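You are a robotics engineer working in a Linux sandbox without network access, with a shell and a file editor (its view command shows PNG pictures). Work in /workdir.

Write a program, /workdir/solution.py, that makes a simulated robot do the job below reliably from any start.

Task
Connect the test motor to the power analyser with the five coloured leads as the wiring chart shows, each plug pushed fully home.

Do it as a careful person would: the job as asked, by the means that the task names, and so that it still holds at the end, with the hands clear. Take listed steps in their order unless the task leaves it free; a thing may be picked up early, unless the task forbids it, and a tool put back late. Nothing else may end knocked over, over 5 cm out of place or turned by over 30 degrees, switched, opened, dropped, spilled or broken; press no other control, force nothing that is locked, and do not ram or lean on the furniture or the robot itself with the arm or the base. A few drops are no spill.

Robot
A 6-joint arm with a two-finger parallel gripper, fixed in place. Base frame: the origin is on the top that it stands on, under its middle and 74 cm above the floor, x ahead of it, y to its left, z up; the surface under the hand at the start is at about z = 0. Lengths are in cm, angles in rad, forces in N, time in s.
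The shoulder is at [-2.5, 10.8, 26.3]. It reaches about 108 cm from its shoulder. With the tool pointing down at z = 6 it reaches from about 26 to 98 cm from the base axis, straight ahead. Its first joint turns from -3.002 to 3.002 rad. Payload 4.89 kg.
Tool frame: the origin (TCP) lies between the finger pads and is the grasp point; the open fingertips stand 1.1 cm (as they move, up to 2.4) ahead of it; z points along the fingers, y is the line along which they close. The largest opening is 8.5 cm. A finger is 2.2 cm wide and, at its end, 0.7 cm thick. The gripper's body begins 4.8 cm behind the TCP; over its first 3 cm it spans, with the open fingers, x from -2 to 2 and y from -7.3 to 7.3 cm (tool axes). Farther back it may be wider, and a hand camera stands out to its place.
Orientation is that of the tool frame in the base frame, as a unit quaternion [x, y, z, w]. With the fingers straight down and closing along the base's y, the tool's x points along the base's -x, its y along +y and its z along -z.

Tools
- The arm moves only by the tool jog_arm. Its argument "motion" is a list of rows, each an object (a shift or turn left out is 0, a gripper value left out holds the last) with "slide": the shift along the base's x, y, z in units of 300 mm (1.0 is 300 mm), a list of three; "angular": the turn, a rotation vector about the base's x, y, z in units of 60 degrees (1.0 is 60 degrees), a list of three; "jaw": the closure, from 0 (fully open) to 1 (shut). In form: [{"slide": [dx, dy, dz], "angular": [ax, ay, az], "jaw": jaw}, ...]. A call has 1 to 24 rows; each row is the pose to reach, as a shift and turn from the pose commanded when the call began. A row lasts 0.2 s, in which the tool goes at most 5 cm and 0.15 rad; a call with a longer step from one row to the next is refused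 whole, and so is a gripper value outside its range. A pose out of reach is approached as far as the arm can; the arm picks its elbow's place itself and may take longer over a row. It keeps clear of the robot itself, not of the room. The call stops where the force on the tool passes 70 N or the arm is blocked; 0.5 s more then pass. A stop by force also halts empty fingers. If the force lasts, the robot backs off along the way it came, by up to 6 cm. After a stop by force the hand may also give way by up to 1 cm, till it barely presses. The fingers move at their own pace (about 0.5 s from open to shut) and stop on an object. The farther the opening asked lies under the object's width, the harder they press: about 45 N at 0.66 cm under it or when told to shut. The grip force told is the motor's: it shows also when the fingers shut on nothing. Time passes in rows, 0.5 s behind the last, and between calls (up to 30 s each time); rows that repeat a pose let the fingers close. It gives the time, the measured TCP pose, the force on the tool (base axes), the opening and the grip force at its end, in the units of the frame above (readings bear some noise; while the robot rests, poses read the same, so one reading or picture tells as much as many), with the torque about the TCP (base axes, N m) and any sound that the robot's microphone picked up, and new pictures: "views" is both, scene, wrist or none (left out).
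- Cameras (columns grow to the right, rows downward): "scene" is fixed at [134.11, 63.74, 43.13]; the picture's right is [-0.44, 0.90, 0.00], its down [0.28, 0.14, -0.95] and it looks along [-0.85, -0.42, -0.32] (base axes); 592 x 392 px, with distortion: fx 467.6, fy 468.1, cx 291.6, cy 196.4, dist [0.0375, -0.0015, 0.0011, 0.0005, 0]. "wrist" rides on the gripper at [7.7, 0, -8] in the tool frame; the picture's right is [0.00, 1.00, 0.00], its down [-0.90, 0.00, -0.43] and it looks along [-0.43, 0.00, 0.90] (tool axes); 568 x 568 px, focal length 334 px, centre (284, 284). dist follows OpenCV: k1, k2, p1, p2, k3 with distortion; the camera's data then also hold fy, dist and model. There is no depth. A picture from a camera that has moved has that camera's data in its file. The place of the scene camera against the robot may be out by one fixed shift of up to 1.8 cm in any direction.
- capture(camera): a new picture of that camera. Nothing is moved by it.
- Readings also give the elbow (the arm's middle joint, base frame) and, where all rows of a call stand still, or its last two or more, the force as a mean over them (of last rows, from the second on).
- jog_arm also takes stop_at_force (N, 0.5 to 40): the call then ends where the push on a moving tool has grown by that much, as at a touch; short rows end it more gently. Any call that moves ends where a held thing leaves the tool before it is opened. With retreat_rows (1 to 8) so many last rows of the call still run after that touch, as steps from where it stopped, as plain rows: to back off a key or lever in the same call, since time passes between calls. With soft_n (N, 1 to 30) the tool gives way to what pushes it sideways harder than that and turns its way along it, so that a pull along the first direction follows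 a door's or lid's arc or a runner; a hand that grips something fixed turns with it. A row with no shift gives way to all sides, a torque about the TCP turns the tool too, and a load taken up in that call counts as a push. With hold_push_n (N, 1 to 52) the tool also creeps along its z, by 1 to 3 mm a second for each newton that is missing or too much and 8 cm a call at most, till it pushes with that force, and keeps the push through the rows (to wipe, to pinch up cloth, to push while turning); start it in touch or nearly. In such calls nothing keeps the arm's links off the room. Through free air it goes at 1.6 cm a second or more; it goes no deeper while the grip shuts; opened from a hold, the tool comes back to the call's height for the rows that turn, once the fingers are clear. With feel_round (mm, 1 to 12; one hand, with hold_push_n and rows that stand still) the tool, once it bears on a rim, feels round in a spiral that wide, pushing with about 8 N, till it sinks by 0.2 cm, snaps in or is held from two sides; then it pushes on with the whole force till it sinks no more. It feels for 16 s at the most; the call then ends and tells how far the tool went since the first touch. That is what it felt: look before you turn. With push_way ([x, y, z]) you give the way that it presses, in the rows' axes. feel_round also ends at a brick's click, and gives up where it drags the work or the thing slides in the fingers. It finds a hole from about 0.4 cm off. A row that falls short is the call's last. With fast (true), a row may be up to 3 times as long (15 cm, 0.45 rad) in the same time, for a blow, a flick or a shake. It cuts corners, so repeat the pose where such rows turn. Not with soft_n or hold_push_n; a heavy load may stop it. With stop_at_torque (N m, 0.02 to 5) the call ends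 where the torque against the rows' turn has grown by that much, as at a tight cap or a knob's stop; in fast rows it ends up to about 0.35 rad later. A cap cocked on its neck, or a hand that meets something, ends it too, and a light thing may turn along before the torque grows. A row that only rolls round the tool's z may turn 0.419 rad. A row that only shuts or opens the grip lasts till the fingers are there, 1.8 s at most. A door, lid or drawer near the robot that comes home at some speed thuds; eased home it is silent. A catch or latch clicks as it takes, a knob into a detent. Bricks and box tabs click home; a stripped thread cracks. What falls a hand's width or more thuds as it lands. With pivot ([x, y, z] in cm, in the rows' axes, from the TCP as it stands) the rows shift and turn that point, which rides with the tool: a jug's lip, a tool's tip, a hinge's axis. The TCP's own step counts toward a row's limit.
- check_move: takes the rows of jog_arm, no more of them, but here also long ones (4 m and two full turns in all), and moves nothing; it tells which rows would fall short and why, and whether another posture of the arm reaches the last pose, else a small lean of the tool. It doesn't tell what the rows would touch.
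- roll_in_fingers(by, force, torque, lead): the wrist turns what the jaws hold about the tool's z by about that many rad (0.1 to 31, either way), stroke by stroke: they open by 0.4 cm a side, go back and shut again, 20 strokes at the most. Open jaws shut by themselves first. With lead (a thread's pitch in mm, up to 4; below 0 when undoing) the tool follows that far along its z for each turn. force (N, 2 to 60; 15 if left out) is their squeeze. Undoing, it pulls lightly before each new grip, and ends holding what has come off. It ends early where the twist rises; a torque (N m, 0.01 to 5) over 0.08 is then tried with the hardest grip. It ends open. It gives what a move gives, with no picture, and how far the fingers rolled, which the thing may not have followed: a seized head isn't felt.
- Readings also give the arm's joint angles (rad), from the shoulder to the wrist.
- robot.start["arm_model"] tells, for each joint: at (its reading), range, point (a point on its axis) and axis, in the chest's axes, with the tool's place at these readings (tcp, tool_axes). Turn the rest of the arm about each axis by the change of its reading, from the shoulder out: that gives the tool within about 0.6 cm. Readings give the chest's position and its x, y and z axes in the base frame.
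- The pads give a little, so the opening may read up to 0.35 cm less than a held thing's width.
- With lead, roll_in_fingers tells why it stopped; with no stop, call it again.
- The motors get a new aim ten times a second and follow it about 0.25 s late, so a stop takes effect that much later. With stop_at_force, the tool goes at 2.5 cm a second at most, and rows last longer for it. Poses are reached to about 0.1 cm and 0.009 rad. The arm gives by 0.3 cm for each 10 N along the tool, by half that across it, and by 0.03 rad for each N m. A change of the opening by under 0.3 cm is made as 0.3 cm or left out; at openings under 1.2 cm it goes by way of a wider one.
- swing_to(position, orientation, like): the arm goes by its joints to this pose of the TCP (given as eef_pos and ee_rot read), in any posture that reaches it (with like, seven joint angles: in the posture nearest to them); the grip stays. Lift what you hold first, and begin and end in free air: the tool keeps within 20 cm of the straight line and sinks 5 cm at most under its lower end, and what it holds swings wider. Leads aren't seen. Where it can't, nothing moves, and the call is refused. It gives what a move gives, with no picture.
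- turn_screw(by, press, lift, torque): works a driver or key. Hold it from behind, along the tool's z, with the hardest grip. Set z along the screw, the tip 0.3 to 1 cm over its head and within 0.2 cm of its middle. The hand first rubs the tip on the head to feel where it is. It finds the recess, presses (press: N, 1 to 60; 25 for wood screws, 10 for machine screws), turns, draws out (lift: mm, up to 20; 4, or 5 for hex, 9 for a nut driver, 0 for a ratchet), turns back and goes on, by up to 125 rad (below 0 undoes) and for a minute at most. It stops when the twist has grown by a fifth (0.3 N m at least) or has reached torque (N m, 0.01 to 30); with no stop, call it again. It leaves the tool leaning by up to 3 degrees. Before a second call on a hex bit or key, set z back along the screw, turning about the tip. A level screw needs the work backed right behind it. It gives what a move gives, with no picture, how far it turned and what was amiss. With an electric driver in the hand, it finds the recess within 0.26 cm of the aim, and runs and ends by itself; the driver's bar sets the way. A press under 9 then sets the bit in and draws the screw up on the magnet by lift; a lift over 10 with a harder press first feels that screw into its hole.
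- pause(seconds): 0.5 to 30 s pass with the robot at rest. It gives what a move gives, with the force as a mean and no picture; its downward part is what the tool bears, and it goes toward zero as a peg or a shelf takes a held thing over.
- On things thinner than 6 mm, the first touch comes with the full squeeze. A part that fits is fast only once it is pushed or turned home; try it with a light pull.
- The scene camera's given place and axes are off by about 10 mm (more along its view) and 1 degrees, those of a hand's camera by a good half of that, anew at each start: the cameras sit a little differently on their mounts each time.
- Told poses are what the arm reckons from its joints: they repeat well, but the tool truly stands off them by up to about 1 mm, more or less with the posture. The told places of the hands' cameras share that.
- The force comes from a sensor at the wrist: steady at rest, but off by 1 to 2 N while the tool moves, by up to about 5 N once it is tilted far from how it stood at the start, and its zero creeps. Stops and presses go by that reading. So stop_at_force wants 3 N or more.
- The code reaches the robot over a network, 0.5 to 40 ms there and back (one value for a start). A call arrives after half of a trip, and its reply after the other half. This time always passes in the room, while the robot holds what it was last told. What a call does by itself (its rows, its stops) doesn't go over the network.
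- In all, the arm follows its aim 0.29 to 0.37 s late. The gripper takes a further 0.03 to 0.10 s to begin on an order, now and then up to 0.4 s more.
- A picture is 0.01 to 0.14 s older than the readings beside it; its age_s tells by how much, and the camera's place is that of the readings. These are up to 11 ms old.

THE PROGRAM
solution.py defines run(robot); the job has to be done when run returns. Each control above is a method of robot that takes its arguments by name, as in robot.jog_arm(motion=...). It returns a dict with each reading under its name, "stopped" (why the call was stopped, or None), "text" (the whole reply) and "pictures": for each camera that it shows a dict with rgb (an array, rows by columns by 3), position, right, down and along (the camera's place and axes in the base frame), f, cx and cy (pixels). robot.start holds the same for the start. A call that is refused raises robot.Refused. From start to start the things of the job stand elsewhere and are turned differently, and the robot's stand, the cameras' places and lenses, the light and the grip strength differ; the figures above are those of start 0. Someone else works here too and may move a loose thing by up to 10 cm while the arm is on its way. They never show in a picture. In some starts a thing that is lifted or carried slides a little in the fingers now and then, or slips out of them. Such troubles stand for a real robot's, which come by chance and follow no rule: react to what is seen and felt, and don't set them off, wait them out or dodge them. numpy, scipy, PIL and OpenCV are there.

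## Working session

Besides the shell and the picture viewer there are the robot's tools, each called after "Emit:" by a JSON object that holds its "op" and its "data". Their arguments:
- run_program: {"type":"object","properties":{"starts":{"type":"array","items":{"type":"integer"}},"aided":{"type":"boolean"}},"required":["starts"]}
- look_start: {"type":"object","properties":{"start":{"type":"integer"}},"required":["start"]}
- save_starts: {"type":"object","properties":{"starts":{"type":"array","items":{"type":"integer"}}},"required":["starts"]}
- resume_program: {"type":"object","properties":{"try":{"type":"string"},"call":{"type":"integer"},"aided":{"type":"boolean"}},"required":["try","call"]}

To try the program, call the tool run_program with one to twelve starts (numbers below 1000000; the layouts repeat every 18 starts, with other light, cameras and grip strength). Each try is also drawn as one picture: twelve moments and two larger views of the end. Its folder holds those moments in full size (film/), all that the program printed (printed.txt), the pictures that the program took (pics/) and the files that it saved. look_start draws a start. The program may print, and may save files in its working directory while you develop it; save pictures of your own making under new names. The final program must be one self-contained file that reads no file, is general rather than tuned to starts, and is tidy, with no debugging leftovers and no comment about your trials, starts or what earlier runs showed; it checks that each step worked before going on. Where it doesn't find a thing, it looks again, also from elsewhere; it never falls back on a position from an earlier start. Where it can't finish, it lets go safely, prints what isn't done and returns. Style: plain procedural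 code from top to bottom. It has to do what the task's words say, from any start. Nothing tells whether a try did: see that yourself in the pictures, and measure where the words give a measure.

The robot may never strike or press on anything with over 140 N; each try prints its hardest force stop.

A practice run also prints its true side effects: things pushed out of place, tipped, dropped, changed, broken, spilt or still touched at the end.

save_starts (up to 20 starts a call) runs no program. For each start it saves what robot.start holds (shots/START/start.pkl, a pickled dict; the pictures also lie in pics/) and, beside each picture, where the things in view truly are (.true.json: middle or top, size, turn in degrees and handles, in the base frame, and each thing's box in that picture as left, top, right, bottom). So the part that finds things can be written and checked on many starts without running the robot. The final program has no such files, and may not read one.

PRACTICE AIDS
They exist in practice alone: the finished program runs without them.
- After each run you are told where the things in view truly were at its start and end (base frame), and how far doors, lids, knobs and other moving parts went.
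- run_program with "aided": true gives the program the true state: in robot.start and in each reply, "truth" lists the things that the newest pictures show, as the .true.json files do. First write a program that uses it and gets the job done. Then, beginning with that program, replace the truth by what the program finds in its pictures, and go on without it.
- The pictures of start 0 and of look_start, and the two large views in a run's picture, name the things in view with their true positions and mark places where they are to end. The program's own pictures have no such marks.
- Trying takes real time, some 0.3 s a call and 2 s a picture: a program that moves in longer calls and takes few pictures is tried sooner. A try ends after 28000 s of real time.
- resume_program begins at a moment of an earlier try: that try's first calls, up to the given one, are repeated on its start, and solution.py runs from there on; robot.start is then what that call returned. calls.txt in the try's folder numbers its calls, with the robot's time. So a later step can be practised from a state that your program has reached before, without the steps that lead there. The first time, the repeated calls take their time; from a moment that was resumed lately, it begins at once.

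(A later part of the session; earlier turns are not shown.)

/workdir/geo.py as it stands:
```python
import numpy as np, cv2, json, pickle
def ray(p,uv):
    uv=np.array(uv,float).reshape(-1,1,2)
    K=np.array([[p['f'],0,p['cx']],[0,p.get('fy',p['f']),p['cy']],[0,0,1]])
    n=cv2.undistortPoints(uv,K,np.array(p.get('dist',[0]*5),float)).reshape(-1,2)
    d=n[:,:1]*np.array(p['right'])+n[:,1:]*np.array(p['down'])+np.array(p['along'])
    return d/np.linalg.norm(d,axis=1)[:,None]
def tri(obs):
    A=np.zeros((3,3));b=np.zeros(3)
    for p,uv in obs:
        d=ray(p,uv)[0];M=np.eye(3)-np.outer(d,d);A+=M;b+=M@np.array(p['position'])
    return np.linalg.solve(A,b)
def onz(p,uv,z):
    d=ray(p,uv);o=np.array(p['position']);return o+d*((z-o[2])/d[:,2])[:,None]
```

```bash
cd /workdir; cat > base.py <<'E'
import numpy as np, cv2, pickle
from scipy.spatial.transform import Rotation as Rot
UP=np.array([0,0,1.])
def frame(psi,tilt):
    f=np.array([np.cos(psi),np.sin(psi),0]);z=np.sin(tilt)*f-np.cos(tilt)*UP;x=-(np.cos(tilt)*f+np.sin(tilt)*UP)
    return np.column_stack([x,np.cross(z,x),z])
S={}
LOG=[]
def init(robot):
    S['p']=np.array(robot.start['eef_pos'],float);S['R']=Rot.from_quat(robot.start['ee_rot']).as_matrix()
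def go(robot,p,R=None,jaw=None,step=4.5,hold=0,**kw):
    p=np.array(p,float);R=S['R'] if R is None else R
    p0,R0=S['p'],S['R'];rv=Rot.from_matrix(R@R0.T).as_rotvec()
    n=int(max(1,np.ceil(np.linalg.norm(p-p0)/step),np.ceil(np.linalg.norm(rv)/0.14)))
    ts=list(np.arange(1,n+1)/n)+[1]*hold
    while ts:
        c,ts=ts[:24],ts[24:]
        rows=[]
        for t in c:
            pp=p0+(p-p0)*t;RR=Rot.from_rotvec(rv*t).as_matrix()@R0
            row={'slide':list(map(float,(pp-S['p'])/30)),'angular':list(map(float,Rot.from_matrix(RR@S['R'].T).as_rotvec()/(np.pi/3)))}
            if jaw is not None: row['jaw']=jaw
            rows.append(row)
        r=robot.jog_arm(motion=rows,**(kw if not ts else {k:v for k,v in kw.items() if k!='views'}))
        S['p'],S['R']=pp,RR
        if r['stopped']:
            S['p']=np.array(r['eef_pos'],float);S['R']=Rot.from_quat(r['ee_rot']).as_matrix();break
    print('go',np.round(p,2),'->',r['text'].replace('\n',' | '))
    if r.get('pictures'): LOG.append(r)
    return r
def dump():
    pickle.dump(LOG,open('log.pkl','wb'))
E
cat > e1.py <<'E'
def run(robot):
    init(robot)
    print([m for m in dir(robot) if not m.startswith('_')])
    D=np.radians
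    go(robot,[58,30,42],frame(D(-90),0),views='wrist')
    go(robot,[58,32,22],frame(D(-90),D(25)),views='wrist')
    for x in (46.3,71.5):
        go(robot,[x,28,12],frame(D(-90),D(30)),views='wrist')
        go(robot,[x,24,7],frame(D(-90),D(35)),views='both')
        go(robot,[x,28,12],frame(D(-90),D(30)))
    go(robot,[49.8,28.8,8],frame(D(-89),D(25)),jaw=0.65,views='wrist',hold=2)
    go(robot,[49.8,28.8,3],frame(D(-89),D(25)),views='both')
    go(robot,[49.8,28.8,0.5],stop_at_force=4,step=0.2,views='both')
    go(robot,S['p']+[0,0,0.1],jaw=1,hold=3,views='both')
    go(robot,S['p']+[0,0,4],views='both')
    go(robot,[46.3,26,4.2],views='both')
    dump()
E
cat base.py e1.py > solution.py
```

```text
(no output)
```

Emit:
{"op": "run_program", "data": {"starts": [0], "aided": true}}

```text
start 0: the program ran to its end; ended at 21 s after 14 calls; force stops 0; side effects: ww yellow lead a is still touched; picture: runs/003_start0/film.png
truly, at the start (base frame, cm): yellow lead middle [46.6, 40.7, 0.3]; yellow plug middle [49.8, 28.5, 0.6], turned -179.0 degrees; yellow plug middle [43.8, 28.4, 0.6], turned -179.0 degrees; green lead middle [79.6, 39.8, 0.4]; green plug middle [86.6, 29.0, 0.6], turned -158.0 degrees; green plug middle [81.2, 27.6, 0.6], turned -162.0 degrees; red lead middle [55.2, 40.6, 0.3]; red plug middle [62.3, 30.1, 0.6], turned -159.0 degrees; red plug middle [56.7, 28.0, 0.6], turned -159.0 degrees; blue lead middle [31.8, 36.6, 0.3]; blue plug middle [33.1, 24.0, 0.6], turned 172.0 degrees; blue plug middle [27.2, 24.8, 0.6], turned 172.0 degrees; black lead middle [76.9, 40.7, 0.5]; black plug middle [74.1, 28.1, 0.7], turned 154.0 degrees; black plug middle [68.8, 31.4, 0.6], turned 155.0 degrees
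truly, at the end (base frame, cm): yellow lead middle [46.2, 39.1, 0.6]; yellow plug middle [46.4, 25.7, 2.1], turned -179.0 degrees; yellow plug middle [43.8, 28.4, 0.7], turned -177.0 degrees; green lead middle [79.6, 39.8, 0.4]; green plug middle [86.6, 29.0, 0.6], turned -158.0 degrees; green plug middle [81.2, 27.6, 0.6], turned -162.0 degrees; red lead middle [55.2, 40.6, 0.3]; red plug middle [62.3, 30.1, 0.6], turned -159.0 degrees; red plug middle [56.7, 28.0, 0.6], turned -159.0 degrees; blue lead middle [31.8, 36.6, 0.3]; blue plug middle [33.1, 24.0, 0.6], turned 172.0 degrees; blue plug middle [27.2, 24.8, 0.6], turned 172.0 degrees; black lead middle [76.9, 40.7, 0.5]; black plug middle [74.1, 28.1, 0.7], turned 154.0 degrees; black plug middle [68.8, 31.4, 0.6], turned 155.0 degrees; wiring chart middle [63.6, -14.4, 20.8], turned 177.0 degrees
]]
go [49.8 28.8  3. ] -> time_s: 16.2 | eef_pos: [49.8, 28.79, 3.0] | ee_rot: [0.684, 0.696, -0.154, 0.153] | ft_force: [0.8, 0.6, 0.4] | ft_torque: [-0.05, 0.11, -0.04] | width: 2.95 | gripper_force: 0.1 | joint angles: [0.499, 0.656, 0.0, 1.909, 2.349, 1.953, 2.093] | elbow: [28.51, 13.0, 59.99] | joints allow a turn about the tool's z of: [0.873, -5.061] | chest position: [-0.0, -0.0, 26.3] | chest axes: [[1.0, 0.0, 0.0], [0.0, 1.0, 0.0], [0.0, 0.0, 1.0]]
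go [49.8 28.8  0.5] -> time_s: 17.7 | eef_pos: [49.77, 28.81, 2.62] | ee_rot: [0.684, 0.697, -0.153, 0.153] | ft_force: [1.6, 0.1, 1.3] | ft_torque: [0.03, 0.2, -0.1] | width: 2.95 | gripper_force: 0.0 | joint angles: [0.499, 0.665, 0.0, 1.909, 2.36, 1.953, 2.093] | elbow: [28.71, 13.19, 59.81] | joints allow a turn about the tool's z of: [0.873, -5.061] | chest position: [-0.0, -0.0, 26.3] | chest axes: [[1.0, 0.0, 0.0], [0.0, 1.0, 0.0], [0.0, 0.0, 1.0]] | stopped in row 5: the force on the tool changed by as much as was asked; the commanded pose now lies on the row's line, as far along as the tool got
go [49.77 28.81  2.72] -> time_s: 19.2 | eef_pos: [49.77, 28.8, 2.71] | ee_rot: [0.684, 0.697, -0.153, 0.153] | ft_force: [0.7, 0.3, 0.3] | mean force: [0.83, 0.25, 0.69] | ft_torque: [-0.03, 0.09, -0.03] | width: 1.3 | gripper_force: 44.9 | joint angles: [0.499, 0.663, 0.0, 1.909, 2.358, 1.953, 2.093] | elbow: [28.6, 13.1, 59.81] | joints allow a turn about the tool's z of: [0.873, -5.061] | chest position: [-0.0, -0.0, 26.3] | chest axes: [[1.0, 0.0, 0.0], [0.0, 1.0, 0.0], [0.0, 0.0, 1.0]]
go [49.77 28.81  6.72] -> time_s: 20.1 | eef_pos: [49.81, 28.8, 6.66] | ee_rot: [0.684, 0.697, -0.153, 0.153] | ft_force: [0.7, 0.8, 0.0] | ft_torque: [-0.11, 0.09, -0.06] | width: 1.3 | gripper_force: 44.8 | joint angles: [0.497, 0.581, 0.0, 1.904, 2.271, 1.953, 2.093] | elbow: [26.18, 11.81, 61.8] | joints allow a turn about the tool's z of: [0.873, -5.061] | chest position: [-0.0, -0.0, 26.3] | chest axes: [[1.0, 0.0, 0.0], [0.0, 1.0, 0.0], [0.0, 0.0, 1.0]]
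go [46.3 26.   4.2] -> time_s: 21.2 | eef_pos: [46.39, 26.04, 4.18] | ee_rot: [0.684, 0.697, -0.153, 0.153] | ft_force: [0.9, 0.7, 0.4] | ft_torque: [-0.05, 0.11, -0.06] | width: 1.3 | gripper_force: 44.7 | joint angles: [0.483, 0.571, 0.0, 2.044, 2.405, 1.957, 2.077] | elbow: [25.99, 11.3, 62.09] | joints allow a turn about the tool's z of: [0.873, -5.061] | chest position: [-0.0, -0.0, 26.3] | chest axes: [[1.0, 0.0, 0.0], [0.0, 1.0, 0.0], [0.0, 0.0, 1.0]]
```

```bash
cd /workdir; ls -R runs/003_start0; cut -c1-330 runs/003_start0/printed.txt | head -12; cat runs/003_start0/calls.txt | cut -c1-200 | head -5
cat > mont.py <<'E'
import sys,cv2,numpy as np
def mont(fs,out,cols=3,scale=1):
    ims=[cv2.imread(f) if isinstance(f,str) else f for f in fs]
    for f,i in zip(fs,ims):
        if isinstance(f,str): cv2.putText(i,f.split('/')[-1][:-4],(3,14),0,0.5,(255,0,255),1)
    H=max(i.shape[0] for i in ims);W=max(i.shape[1] for i in ims)
    ims=[np.pad(i,((0,H-i.shape[0]),(0,W-i.shape[1]),(0,0))) for i in ims]
    while len(ims)%cols: ims.append(ims[0]*0)
    m=np.vstack([np.hstack(ims[i:i+cols]) for i in range(0,len(ims),cols)])
    if scale!=1: m=cv2.resize(m,None,fx=scale,fy=scale,interpolation=cv2.INTER_AREA if scale<1 else cv2.INTER_CUBIC)
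    cv2.imwrite(out,m)
if __name__=='__main__': mont(sys.argv[3:],'v/a.png',int(sys.argv[1]),float(sys.argv[2]))
E
python3 mont.py 3 1 $(ls runs/003_start0/pics/*wrist.png | sed -n '2,5p;7,8p;10,11p;13p')
```

```text
runs/003_start0:
calls.txt
film
film.png
log.pkl
pics
printed.txt
solution.py

runs/003_start0/film:
00_0s.png
01_6s.png
02_8s.png
03_8s.png
04_12s.png
05_16s.png
06_18s.png
07_19s.png
08_20s.png
09_20s.png
10_21s.png
11_21s.png

runs/003_start0/pics:
000_scene.json
000_scene.png
000_wrist.json
000_wrist.png
001_wrist.json
001_wrist.png
002_wrist.json
002_wrist.png
003_wrist.json
003_wrist.png
005_scene.json
005_scene.png
005_wrist.json
005_wrist.png
007_wrist.json
007_wrist.png
008_scene.json
008_scene.png
008_wrist.json
008_wrist.png
010_wrist.json
010_wrist.png
011_scene.json
011_scene.png
011_wrist.json
011_wrist.png
012_scene.json
012_scene.png
012_wrist.json
012_wrist.png
013_scene.json
013_scene.png
013_wrist.json
013_wrist.png
014_scene.json
014_scene.png
014_wrist.json
014_wrist.png
015_scene.json
015_scene.png
015_wrist.json
015_wrist.png
['Refused', 'start']
go [58. 30. 42.] -> time_s: 3.1 | eef_pos: [58.0, 30.01, 41.97] | ee_rot: [0.708, 0.706, 0.0, 0.0] | ft_force: [0.0, -0.2, -0.5] | ft_torque: [0.02, 0.0, -0.01] | width: 8.53 | gripper_force: 0.0 | joint angles: [0.298, 0.222, 0.0, 1.389, 1.611, 1.571, 1.871] | elbow: [14.71, 3.39, 67.8] | joints allow a turn about the tool's z 
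go [58. 32. 22.] -> time_s: 4.8 | eef_pos: [57.97, 31.99, 22.02] | ee_rot: [0.692, 0.689, -0.153, 0.153] | ft_force: [1.4, 0.6, 0.8] | ft_torque: [-0.02, 0.18, -0.08] | width: 8.53 | gripper_force: 0.1 | joint angles: [0.48, 0.51, 0.0, 1.52, 1.815, 1.955, 2.098] | elbow: [24.0, 10.21, 63.41] | joints allow a turn about the tool'
go [46.3 28.  12. ] -> time_s: 6.3 | eef_pos: [46.28, 28.01, 12.04] | ee_rot: [0.683, 0.683, -0.182, 0.184] | ft_force: [0.9, 0.9, 1.1] | ft_torque: [-0.02, 0.11, -0.06] | width: 8.53 | gripper_force: 0.1 | joint angles: [0.546, 0.457, 0.0, 1.929, 2.098, 2.014, 2.182] | elbow: [21.7, 10.31, 64.39] | joints allow a turn about the
go [46.3 24.   7. ] -> time_s: 7.6 | eef_pos: [46.26, 24.02, 7.03] | ee_rot: [0.674, 0.674, -0.214, 0.213] | ft_force: [1.2, 1.2, 1.0] | ft_torque: [-0.05, 0.15, -0.1] | width: 8.53 | gripper_force: 0.0 | joint angles: [0.511, 0.552, 0.0, 1.995, 2.213, 2.096, 2.173] | elbow: [25.11, 11.5, 62.49] | joints allow a turn about the t
go [46.3 28.  12. ] -> time_s: 8.7 | eef_pos: [46.28, 27.99, 12.03] | ee_rot: [0.683, 0.683, -0.182, 0.183] | ft_force: [1.0, 0.5, 0.2] | ft_torque: [-0.05, 0.13, -0.09] | width: 8.53 | gripper_force: 0.1 | joint angles: [0.545, 0.457, 0.0, 1.93, 2.1, 2.012, 2.18] | elbow: [21.7, 10.3, 64.4] | joints allow a turn about the tool'
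go [71.5 28.  12. ] -> time_s: 10.7 | eef_pos: [71.52, 27.99, 12.01] | ee_rot: [0.683, 0.683, -0.183, 0.182] | ft_force: [0.9, 0.5, 1.1] | ft_torque: [0.0, 0.1, -0.08] | width: 8.53 | gripper_force: 0.0 | joint angles: [0.374, 0.846, 0.0, 1.244, 1.881, 2.053, 1.997] | elbow: [35.39, 12.31, 54.48] | joints allow a turn about the 
go [71.5 24.   7. ] -> time_s: 11.8 | eef_pos: [71.53, 24.03, 6.99] | ee_rot: [0.674, 0.674, -0.214, 0.212] | ft_force: [1.1, 0.9, 1.9] | ft_torque: [0.02, 0.13, -0.09] | width: 8.53 | gripper_force: 0.1 | joint angles: [0.347, 0.904, 0.0, 1.306, 1.974, 2.142, 1.988] | elbow: [37.22, 12.0, 52.6] | joints allow a turn about the t
go [71.5 28.  12. ] -> time_s: 13.0 | eef_pos: [71.47, 28.04, 11.95] | ee_rot: [0.683, 0.683, -0.183, 0.183] | ft_force: [0.1, 0.6, 0.8] | ft_torque: [-0.03, 0.0, -0.02] | width: 8.53 | gripper_force: 0.1 | joint angles: [0.375, 0.846, 0.0, 1.246, 1.885, 2.054, 1.997] | elbow: [35.3, 12.31, 54.51] | joints allow a turn about the
go [49.8 28.8  8. ] -> time_s: 15.1 | eef_pos: [49.77, 28.82, 8.05] | ee_rot: [0.684, 0.697, -0.153, 0.153] | ft_force: [1.0, 0.6, 1.2] | mean force: [0.39, 0.68, 0.56] | ft_torque: [0.0, 0.13, -0.07] | width: 2.95 | gripper_force: 0.0 | joint angles: [0.499, 0.555, 0.0, 1.899, 2.239, 1.953, 2.093] | elbow: [25.3, 11.3, 62.4] | 
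go [49.8 28.8  3. ] -> time_s: 16.2 | eef_pos: [49.8, 28.79, 3.0] | ee_rot: [0.684, 0.696, -0.154, 0.153] | ft_force: [0.8, 0.6, 0.4] | ft_torque: [-0.05, 0.11, -0.04] | width: 2.95 | gripper_force: 0.1 | joint angles: [0.499, 0.656, 0.0, 1.909, 2.349, 1.953, 2.093] | elbow: [28.51, 13.0, 59.99] | joints allow a turn about the t
go [49.8 28.8  0.5] -> time_s: 17.7 | eef_pos: [49.77, 28.81, 2.62] | ee_rot: [0.684, 0.697, -0.153, 0.153] | ft_force: [1.6, 0.1, 1.3] | ft_torque: [0.03, 0.2, -0.1] | width: 2.95 | gripper_force: 0.0 | joint angles: [0.499, 0.665, 0.0, 1.909, 2.36, 1.953, 2.093] | elbow: [28.71, 13.19, 59.81] | joints allow a turn about the to
1 3.1 s jog_arm
2 4.8 s jog_arm
3 6.3 s jog_arm
4 7.6 s jog_arm
5 8.7 s jog_arm
```

View /workdir/v/a.png

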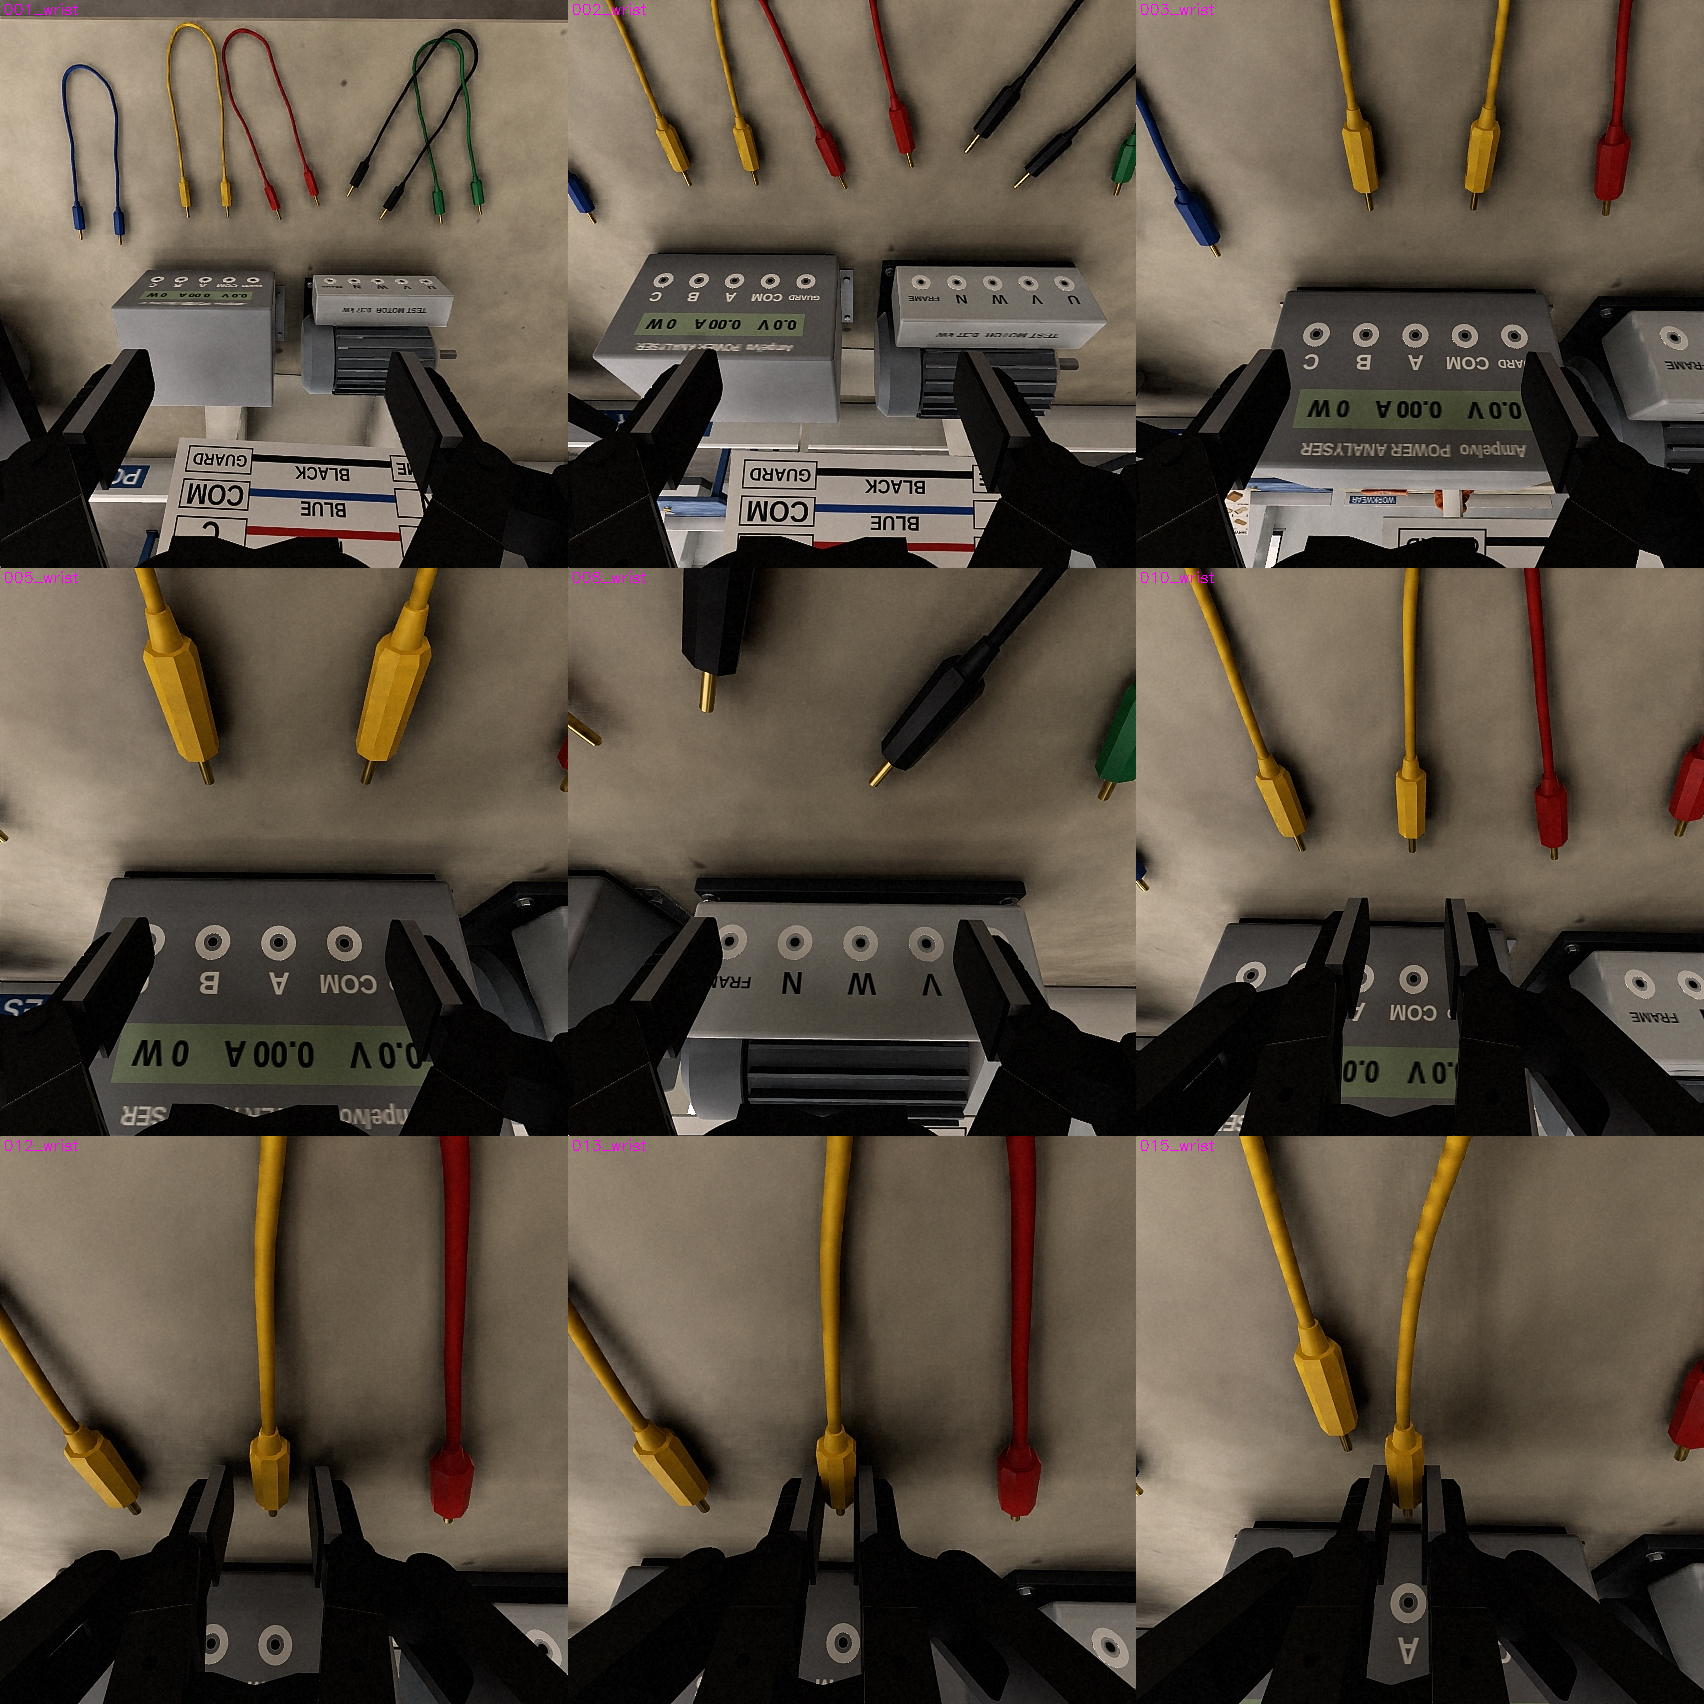

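```bash
cd /workdir; python3 -c "
from mont import *
P='runs/003_start0/pics/'
def c(n,x,y,w):
    return cv2.resize(cv2.imread(P+n+'.png')[y:y+w,x:x+w],(560,560),interpolation=cv2.INTER_CUBIC)
mont([c('005_wrist',240,335,80),c('008_wrist',255,335,80),c('008_wrist',290,40,190),c('013_scene',250,90,200),c('015_scene',250,90,200),c('015_wrist',200,270,140)],'v/a.png')
"
```

```text
(no output)
```

View /workdir/v/a.png

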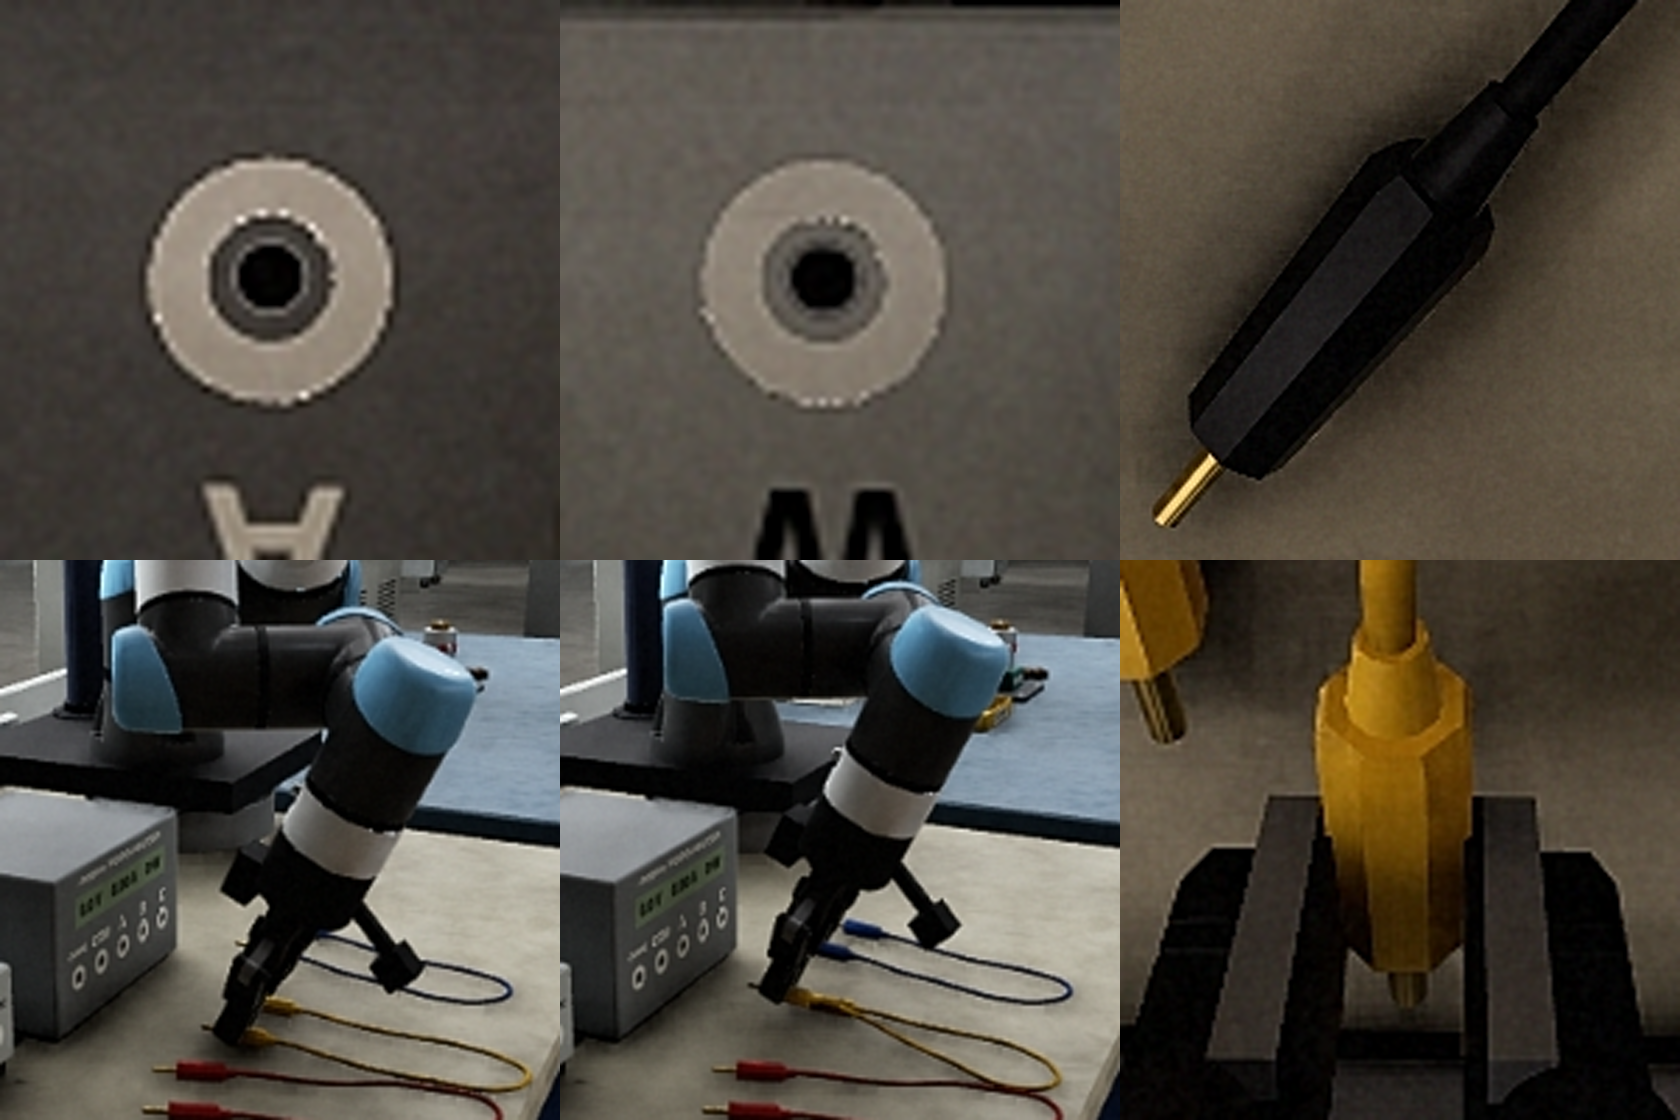

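```bash
cd /workdir; cat > t1.py <<'E'
import numpy as np,cv2,pickle
from scipy.spatial.transform import Rotation as Rot
from scipy.optimize import least_squares
from scipy.ndimage import map_coordinates
L=pickle.load(open('runs/003_start0/log.pkl','rb'))
V=[r['pictures']['wrist'] for r in L]
UP=np.array([0,0,1.])
def cam(p,m):
    A=np.column_stack([p['right'],p['down'],p['along']])
    return p['position']+A@m[:3],A@Rot.from_rotvec(m[3:6]).as_matrix()
def proj(p,m,X):
    o,A=cam(p,m);q=(X-o)@A
    return q[...,:2]/q[...,2:]*p['f']+[p['cx'],p['cy']]
def ring(p,m,c,psi,rng=1.2):
    u=np.array([np.sin(psi),-np.cos(psi),0]);k=20;n=int((rng+1.2)*k)
    g=np.arange(-n,n+1)/k
    uv=proj(p,m,c+g[None,:,None]*u+g[:,None,None]*UP).astype(np.float32)
    im=cv2.remap(p['rgb'].astype(np.float32).mean(2),uv[...,0],uv[...,1],cv2.INTER_CUBIC)
    g2=np.arange(-23,24)/k;r=np.hypot(*np.meshgrid(g2,g2))
    T=(1/(1+np.exp(-(r-0.45)/0.03))-0.55/(1+np.exp(-(r-0.9)/0.03))).astype(np.float32)
    M=((r>0.27)&(r<1.12)).astype(np.float32)
    s=np.nan_to_num(cv2.matchTemplate(im,T,cv2.TM_CCOEFF_NORMED,mask=M),posinf=0,neginf=0)
    i,j=np.unravel_index(s[1:-1,1:-1].argmax(),s[1:-1,1:-1].shape);i+=1;j+=1
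    di=.5*(s[i-1,j]-s[i+1,j])/(s[i-1,j]-2*s[i,j]+s[i+1,j]);dj=.5*(s[i,j-1]-s[i,j+1])/(s[i,j-1]-2*s[i,j]+s[i,j+1])
    h=(s.shape[0]-1)/2
    return proj(p,m,c+(j+dj-h)/k*u+(i+di-h)/k*UP),s[i,j]
from geo import tri
print(tri([(V[1],(167,280)),(V[3],(278,374))]),tri([(V[1],(424,283)),(V[5],(292,374))]))
x=np.r_[np.zeros(6),tri([(V[1],(167,280)),(V[3],(278,374))]),-np.pi/2,3.5,tri([(V[1],(424,283)),(V[5],(292,374))]),-np.pi/2,3.5]
def sock(x,d,k):
    q=x[6+5*d:11+5*d];return q[:3]+(k-2)*q[4]*np.array([np.sin(q[3]),-np.cos(q[3]),0])
for it in range(3):
    obs=[]
    for i,p in enumerate(V):
        for d in range(2):
            for k in range(5):
                uv=proj(p,x[:6],sock(x,d,k))
                if uv.min()<20 or uv.max()>548: continue
                o,s=ring(p,x[:6],sock(x,d,k),x[9+5*d])
                if s>0.8: obs.append((i,d,k,o,s))
    f=lambda x:np.r_[np.concatenate([proj(V[i],x[:6],sock(x,d,k))-o for i,d,k,o,s in obs]),x[:3]/0.4*.5,x[3:6]/0.008*.5]
    r=least_squares(f,x,loss='soft_l1');x=r.x
    print(len(obs),np.round(x,3),r.fun.std())
for i in range(len(V)):
    e=np.array([r.fun[2*j:2*j+2] for j,o in enumerate(obs) if o[0]==i])
    if len(e):print(i,len(e),e.mean(0).round(2),e.std(0).round(2),np.mean([o[4] for o in obs if o[0]==i]).round(2))
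for r in L:
    p=r['pictures']['wrist'];R=Rot.from_quat(r['ee_rot']).as_matrix()
    print(((p['position']-r['eef_pos'])@R).round(2),(p['along']@R).round(4),p['age_s'])
E
python3 t1.py
```

```text
[46.0503828  16.88968077  4.34382041] [72.02120649 16.47878562  4.32748534]
27 [ 2.0000e-03 -5.5200e-01 -3.1200e-01 -1.0000e-03 -1.0000e-03 -1.1000e-02
  4.5983e+01  1.7241e+01  4.0710e+00 -1.5700e+00  3.6060e+00  7.2032e+01
  1.7242e+01  4.0680e+00 -1.5740e+00  3.6190e+00] 0.20145199756354468
24 [ 5.0000e-03 -2.3700e-01 -1.7300e-01 -2.0000e-03 -2.0000e-03 -1.0000e-02
  4.5955e+01  1.6943e+01  4.2580e+00 -1.5710e+00  3.6040e+00  7.1997e+01
  1.6909e+01  4.2380e+00 -1.5730e+00  3.6170e+00] 0.16230284965274852
24 [ 4.0000e-03 -2.2800e-01 -1.7300e-01 -1.0000e-03 -2.0000e-03 -1.0000e-02
  4.5951e+01  1.6944e+01  4.2630e+00 -1.5710e+00  3.6030e+00  7.1984e+01
  1.6919e+01  4.2470e+00 -1.5730e+00  3.6140e+00] 0.1545001200879844
0 6 [0.02 0.01] [0.1  0.07] 0.84
1 8 [-0.08  0.03] [0.1  0.08] 0.83
2 5 [ 0.16 -0.04] [0.05 0.05] 0.81
4 3 [ 0.07 -0.03] [0.1  0.07] 0.82
5 1 [-0.07  0.07] [0. 0.] 0.8
6 1 [-0.5  -0.06] [0. 0.] 0.81
[ 7.83 -0.   -7.91] [-4.307e-01  4.000e-04  9.025e-01] 0.085
[ 7.9  -0.01 -8.  ] [-4.310e-01  3.000e-04  9.023e-01] 0.098
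[ 7.88 -0.01 -8.03] [-4.308e-01  4.000e-04  9.024e-01] 0.1
[ 7.9   0.   -8.07] [-4.301e-01  6.000e-04  9.028e-01] 0.089
[ 7.88 -0.01 -8.03] [-4.304e-01  9.000e-04  9.027e-01] 0.107
[ 7.88 -0.   -8.03] [-4.306e-01  8.000e-04  9.025e-01] 0.086
[ 7.87  0.   -8.  ] [-0.4311  0.001   0.9023] 0.088
[ 7.92 -0.03 -8.02] [-0.4303  0.0022  0.9027] 0.1
[ 7.91  0.   -8.  ] [-0.4308  0.001   0.9024] 0.106
[ 7.89  0.02 -8.01] [-4.310e-01  8.000e-04  9.024e-01] 0.105
[ 7.89 -0.02 -8.01] [-4.310e-01  6.000e-04  9.023e-01] 0.093
[ 7.89 -0.03 -8.  ] [-0.4304  0.0019  0.9027] 0.082
```

```bash
cd /workdir; python3 -c "
import pickle,numpy as np
from scipy.spatial.transform import Rotation as Rot
np.set_printoptions(suppress=True,linewidth=200)
for s in range(18):
    r=pickle.load(open(f'shots/{s}/start.pkl','rb'))
    p=r['pictures']['wrist'];R=Rot.from_quat(r['ee_rot']).as_matrix();am=r['arm_model'];R2=np.array(am['tool_axes']).T
    print(s,((p['position']-r['eef_pos'])@R2).round(2),(p['along']@R2).round(4),(p['right']@R2).round(4),(np.array(am['tcp'])+r['chest position']-r['eef_pos']).round(2), am['range'][0],am['range'][3])
"
```

```text
0 [ 7.67  0.16 -7.9 ] [-0.431  -0.0002  0.9024] [0.0003 1.     0.0003] [0.   0.01 0.01] [-2.96706, 2.96706] [0.03491, 2.86234]
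1 [ 7.86 -0.1  -7.92] [-0.4306  0.0003  0.9026] [ 0.      1.     -0.0003] [-0.02 -0.01  0.01] [-2.96706, 2.96706] [0.03491, 2.86234]
2 [ 7.62  0.12 -7.94] [-0.4306  0.0007  0.9026] [ 0.0002  1.     -0.0007] [-0.01  0.01  0.  ] [-2.96706, 2.96706] [0.03491, 2.86234]
3 [ 7.65  0.21 -7.93] [-0.4309 -0.0009  0.9023] [-0.0012  1.      0.0004] [-0.04  0.03  0.  ] [-2.96706, 2.96706] [0.03491, 2.86234]
4 [ 7.61 -0.11 -7.9 ] [-0.431   0.0004  0.9024] [-0.0007  1.     -0.0008] [0.02 0.04 0.  ] [-2.96706, 2.96706] [0.03491, 2.86234]
5 [ 7.77  0.16 -7.92] [-0.4299 -0.0006  0.9029] [-0.0011  1.      0.0003] [-0.03  0.01 -0.01] [-2.96706, 2.96706] [0.03491, 2.86234]
6 [ 7.59  0.15 -7.92] [-0.4309 -0.0005  0.9024] [0.0007 1.     0.0009] [-0.01 -0.02  0.  ] [-2.96706, 2.96706] [0.03491, 2.86234]
7 [ 7.89 -0.03 -7.92] [-0.4294 -0.0005  0.903 ] [0.0012 1.     0.0011] [-0.01  0.01 -0.01] [-2.96706, 2.96706] [0.03491, 2.86234]
8 [ 7.89  0.15 -7.92] [-0.4311  0.0001  0.9023] [-0.0007  1.     -0.0005] [-0.03  0.03  0.03] [-2.96706, 2.96706] [0.03491, 2.86234]
9 [ 7.72  0.   -7.51] [-0.4302 -0.001   0.9027] [-0.0004  1.      0.0009] [-0.02  0.   -0.  ] [-2.96706, 2.96706] [0.03491, 2.86234]
10 [ 7.53 -0.01 -7.93] [-0.4306  0.0011  0.9025] [ 0.0014  1.     -0.0004] [-0.02  0.03  0.01] [-2.96706, 2.96706] [0.03491, 2.86234]
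11 [ 8.04  0.07 -7.83] [-0.4295  0.0001  0.903 ] [-0.0008  1.     -0.0004] [-0.    0.    0.01] [-2.96706, 2.96706] [0.03491, 2.86234]
12 [ 7.7   0.13 -7.92] [-0.4293 -0.0009  0.9032] [-0.0009  1.      0.0005] [-0.04  0.02 -0.01] [-2.96706, 2.96706] [0.03491, 2.86234]
13 [ 7.57 -0.14 -7.93] [-0.4307  0.0005  0.9025] [ 0.0009  1.     -0.    ] [-0.01  0.01  0.01] [-2.96706, 2.96706] [0.03491, 2.86234]
14 [ 7.62 -0.13 -7.93] [-0.4317  0.0009  0.9019] [ 0.001   1.     -0.0005] [-0.01  0.03 -0.02] [-2.96706, 2.96706] [0.03491, 2.86234]
15 [ 7.89  0.01 -7.92] [-0.4304  0.0008  0.9027] [ 0.0002  1.     -0.0007] [-0.02 -0.    0.01] [-2.96706, 2.96706] [0.03491, 2.86234]
16 [ 7.84  0.15 -7.92] [-0.4301 -0.0013  0.9027] [-0.0007  1.      0.0012] [-0.02  0.04  0.  ] [-2.96706, 2.96706] [0.03491, 2.86234]
17 [ 7.89  0.05 -7.92] [-0.4301 -0.0001  0.9028] [0.001  1.     0.0007] [-0.02  0.    0.01] [-2.96706, 2.96706] [0.03491, 2.86234]
```

```bash
cd /workdir; cat > t2.py <<'E'
exec(open('t1.py').read().split("from geo")[0])
for r in L:
    p=r['pictures']['wrist'];A=np.column_stack([p['right'],p['down'],p['along']])
    Rc=np.array([[0,1,0],[-.9026,0,-.4305],[-.4305,0,.9026]]).T
    p['position']=np.array(r['eef_pos'])+A@Rc.T@[7.7,0,-8.0]
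exec("from geo"+open('t1.py').read().split("from geo")[1].split("for r in L")[0].replace('s>0.8','s>0.7'))
from mont import mont
m=x[:6]
def model(c,psi,lp=1.6,lb=3.4,lc=1.0):
    a=np.array([np.cos(psi),np.sin(psi),0]);s=np.cross(a,UP)
    def ringp(t,r,n=8,ph=np.pi/8):
        an=ph+np.arange(n)*2*np.pi/n
        return c+t*a+r*(np.cos(an)[:,None]*s+np.sin(an)[:,None]*UP)
    return [ringp(3,.2,16),ringp(3-lp,.7036),ringp(3-lp-lb,.7036),ringp(3-lp-lb,.45,16),ringp(3-lp-lb-lc,.32,16)]
out=[]
for i,c,psi in ((3,[49.8,28.5,.65],-89),(3,[43.8,28.4,.65],-89),(5,[74.1,28.1,.68],-116)):
    p=V[i];c=np.array(c);uv=proj(p,m,c);k=4
    o=np.round(uv-100).astype(int);o=np.maximum(o,0)
    im=cv2.resize(p['rgb'][o[1]:o[1]+200,o[0]:o[0]+200,::-1],None,fx=3,fy=3,interpolation=cv2.INTER_CUBIC)
    im=np.clip((im/255.)**.6*255,0,255).astype(np.uint8)
    for R in model(c,np.radians(psi)):
        cv2.polylines(im,[np.round(((proj(p,m,R)-o+.5)*3-.5)*8).astype(np.int32)],True,(255,0,0),1,cv2.LINE_AA,3)
    out.append(im)
mont(out,'v/a.png')
E
python3 t2.py
```

```text
[46.04360093 16.68559679  4.40541973] [72.0258718  16.29573748  4.40510049]
46 [-2.5000e-02 -6.8000e-02 -4.5800e-01  4.0000e-03 -1.0000e-03 -1.1000e-02
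  4.5957e+01  1.6994e+01  4.5380e+00 -1.5700e+00  3.6030e+00  7.1975e+01
  1.7026e+01  4.5380e+00 -1.5700e+00  3.5960e+00] 0.23171707015473306
46 [-2.6000e-02 -8.3000e-02 -4.5500e-01  4.0000e-03 -1.0000e-03 -1.1000e-02
  4.5955e+01  1.7000e+01  4.5270e+00 -1.5700e+00  3.6030e+00  7.1975e+01
  1.7028e+01  4.5250e+00 -1.5700e+00  3.5970e+00] 0.2274605466560212
46 [-2.6000e-02 -8.3000e-02 -4.5500e-01  4.0000e-03 -1.0000e-03 -1.1000e-02
  4.5955e+01  1.6999e+01  4.5270e+00 -1.5700e+00  3.6030e+00  7.1975e+01
  1.7027e+01  4.5250e+00 -1.5700e+00  3.5970e+00] 0.22764152111619104
0 10 [ 0.04 -0.01] [0.13 0.04] 0.81
1 10 [-0.03  0.  ] [0.21 0.13] 0.82
2 6 [0.28 0.2 ] [0.08 0.04] 0.8
3 3 [ 0.12 -0.48] [0.01 0.12] 0.79
4 6 [-0.01  0.07] [0.12 0.05] 0.81
5 3 [-0.03  0.15] [0.22 0.03] 0.79
6 2 [-0.11 -0.06] [0.07 0.11] 0.81
7 1 [-0.41  0.57] [0. 0.] 0.8
8 1 [-0.11 -0.21] [0. 0.] 0.81
9 2 [ 0.01 -0.11] [0.16 0.22] 0.76
10 1 [-0.58 -0.5 ] [0. 0.] 0.79
11 1 [-0.38  0.1 ] [0. 0.] 0.79
```

View /workdir/v/a.png

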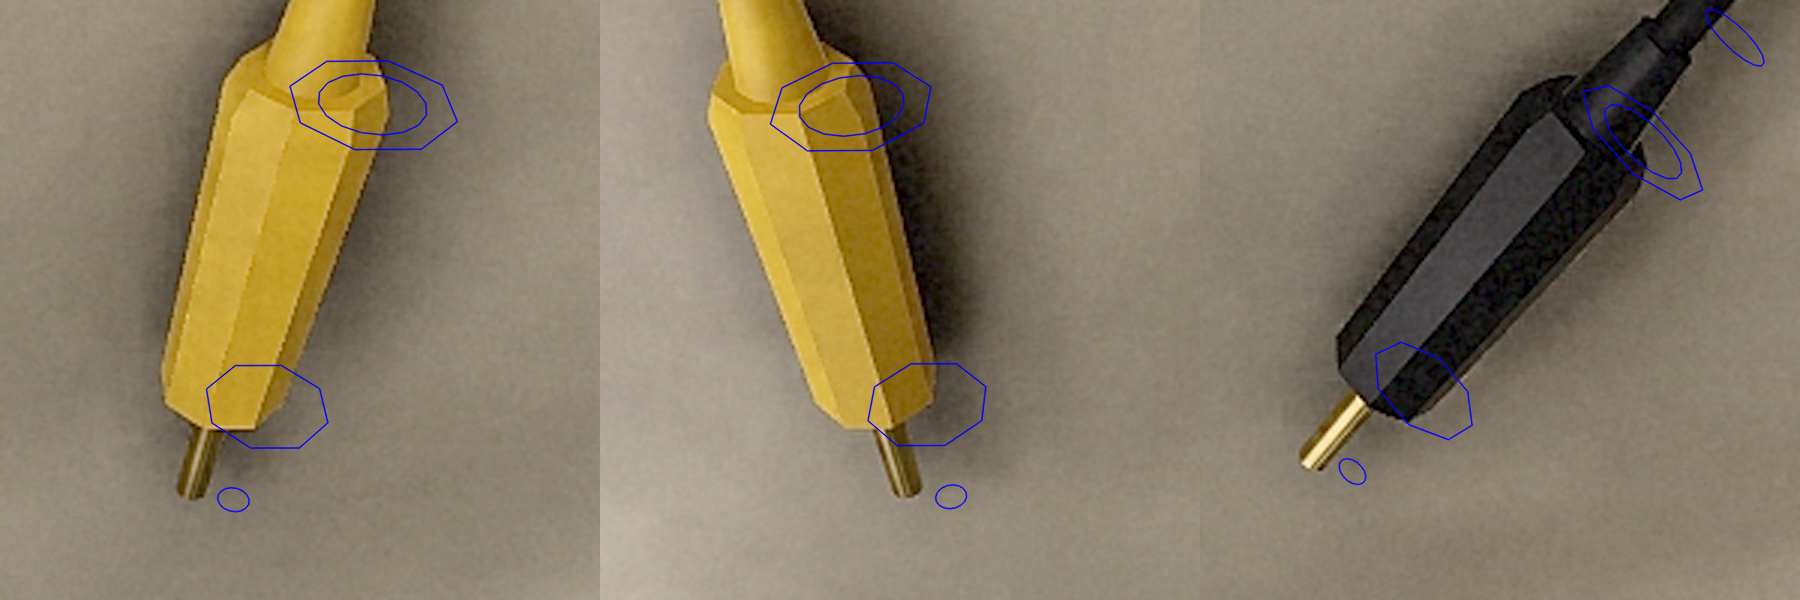

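```bash
cd /workdir; python3 -c "
import pickle,numpy as np,json,cv2
np.set_printoptions(suppress=True,linewidth=200)
for s in range(18):
    p=pickle.load(open(f'shots/{s}/start.pkl','rb'))['pictures']['wrist']
    T=json.load(open(f'shots/{s}/pics/000_wrist.true.json'))['things']
    im=cv2.blur(p['rgb'],(3,3));o={};tb=[]
    for t in T:
        if 'plug' not in t['name']:continue
        b=t['box'];u,v=(b[0]+b[2])//2,(b[1]+b[3])//2
        if v>330 and 'black' not in t['name'] and 'green' not in t['name']:continue
        o[t['name'][:3]]=im[v,u].tolist();tb.append(im[max(v-16,0),u])
    print(s,'table',np.median(tb,0) if tb else None,o)
"
```

```text
0 table [114. 100.  82.] {'yel': [175, 129, 20], 'gre': [38, 82, 50], 'red': [120, 14, 11], 'blu': [29, 52, 103], 'bla': [16, 13, 15]}
1 table [110.  96.  79.] {'yel': [176, 128, 21], 'gre': [27, 66, 38], 'red': [118, 20, 17], 'blu': [7, 22, 52], 'bla': [16, 12, 12]}Traceback (most recent call last):
  File "<string>", line 10, in <module>
    b=t['box'];u,v=(b[0]+b[2])//2,(b[1]+b[3])//2
      ~^^^^^^^
KeyError: 'box'
```

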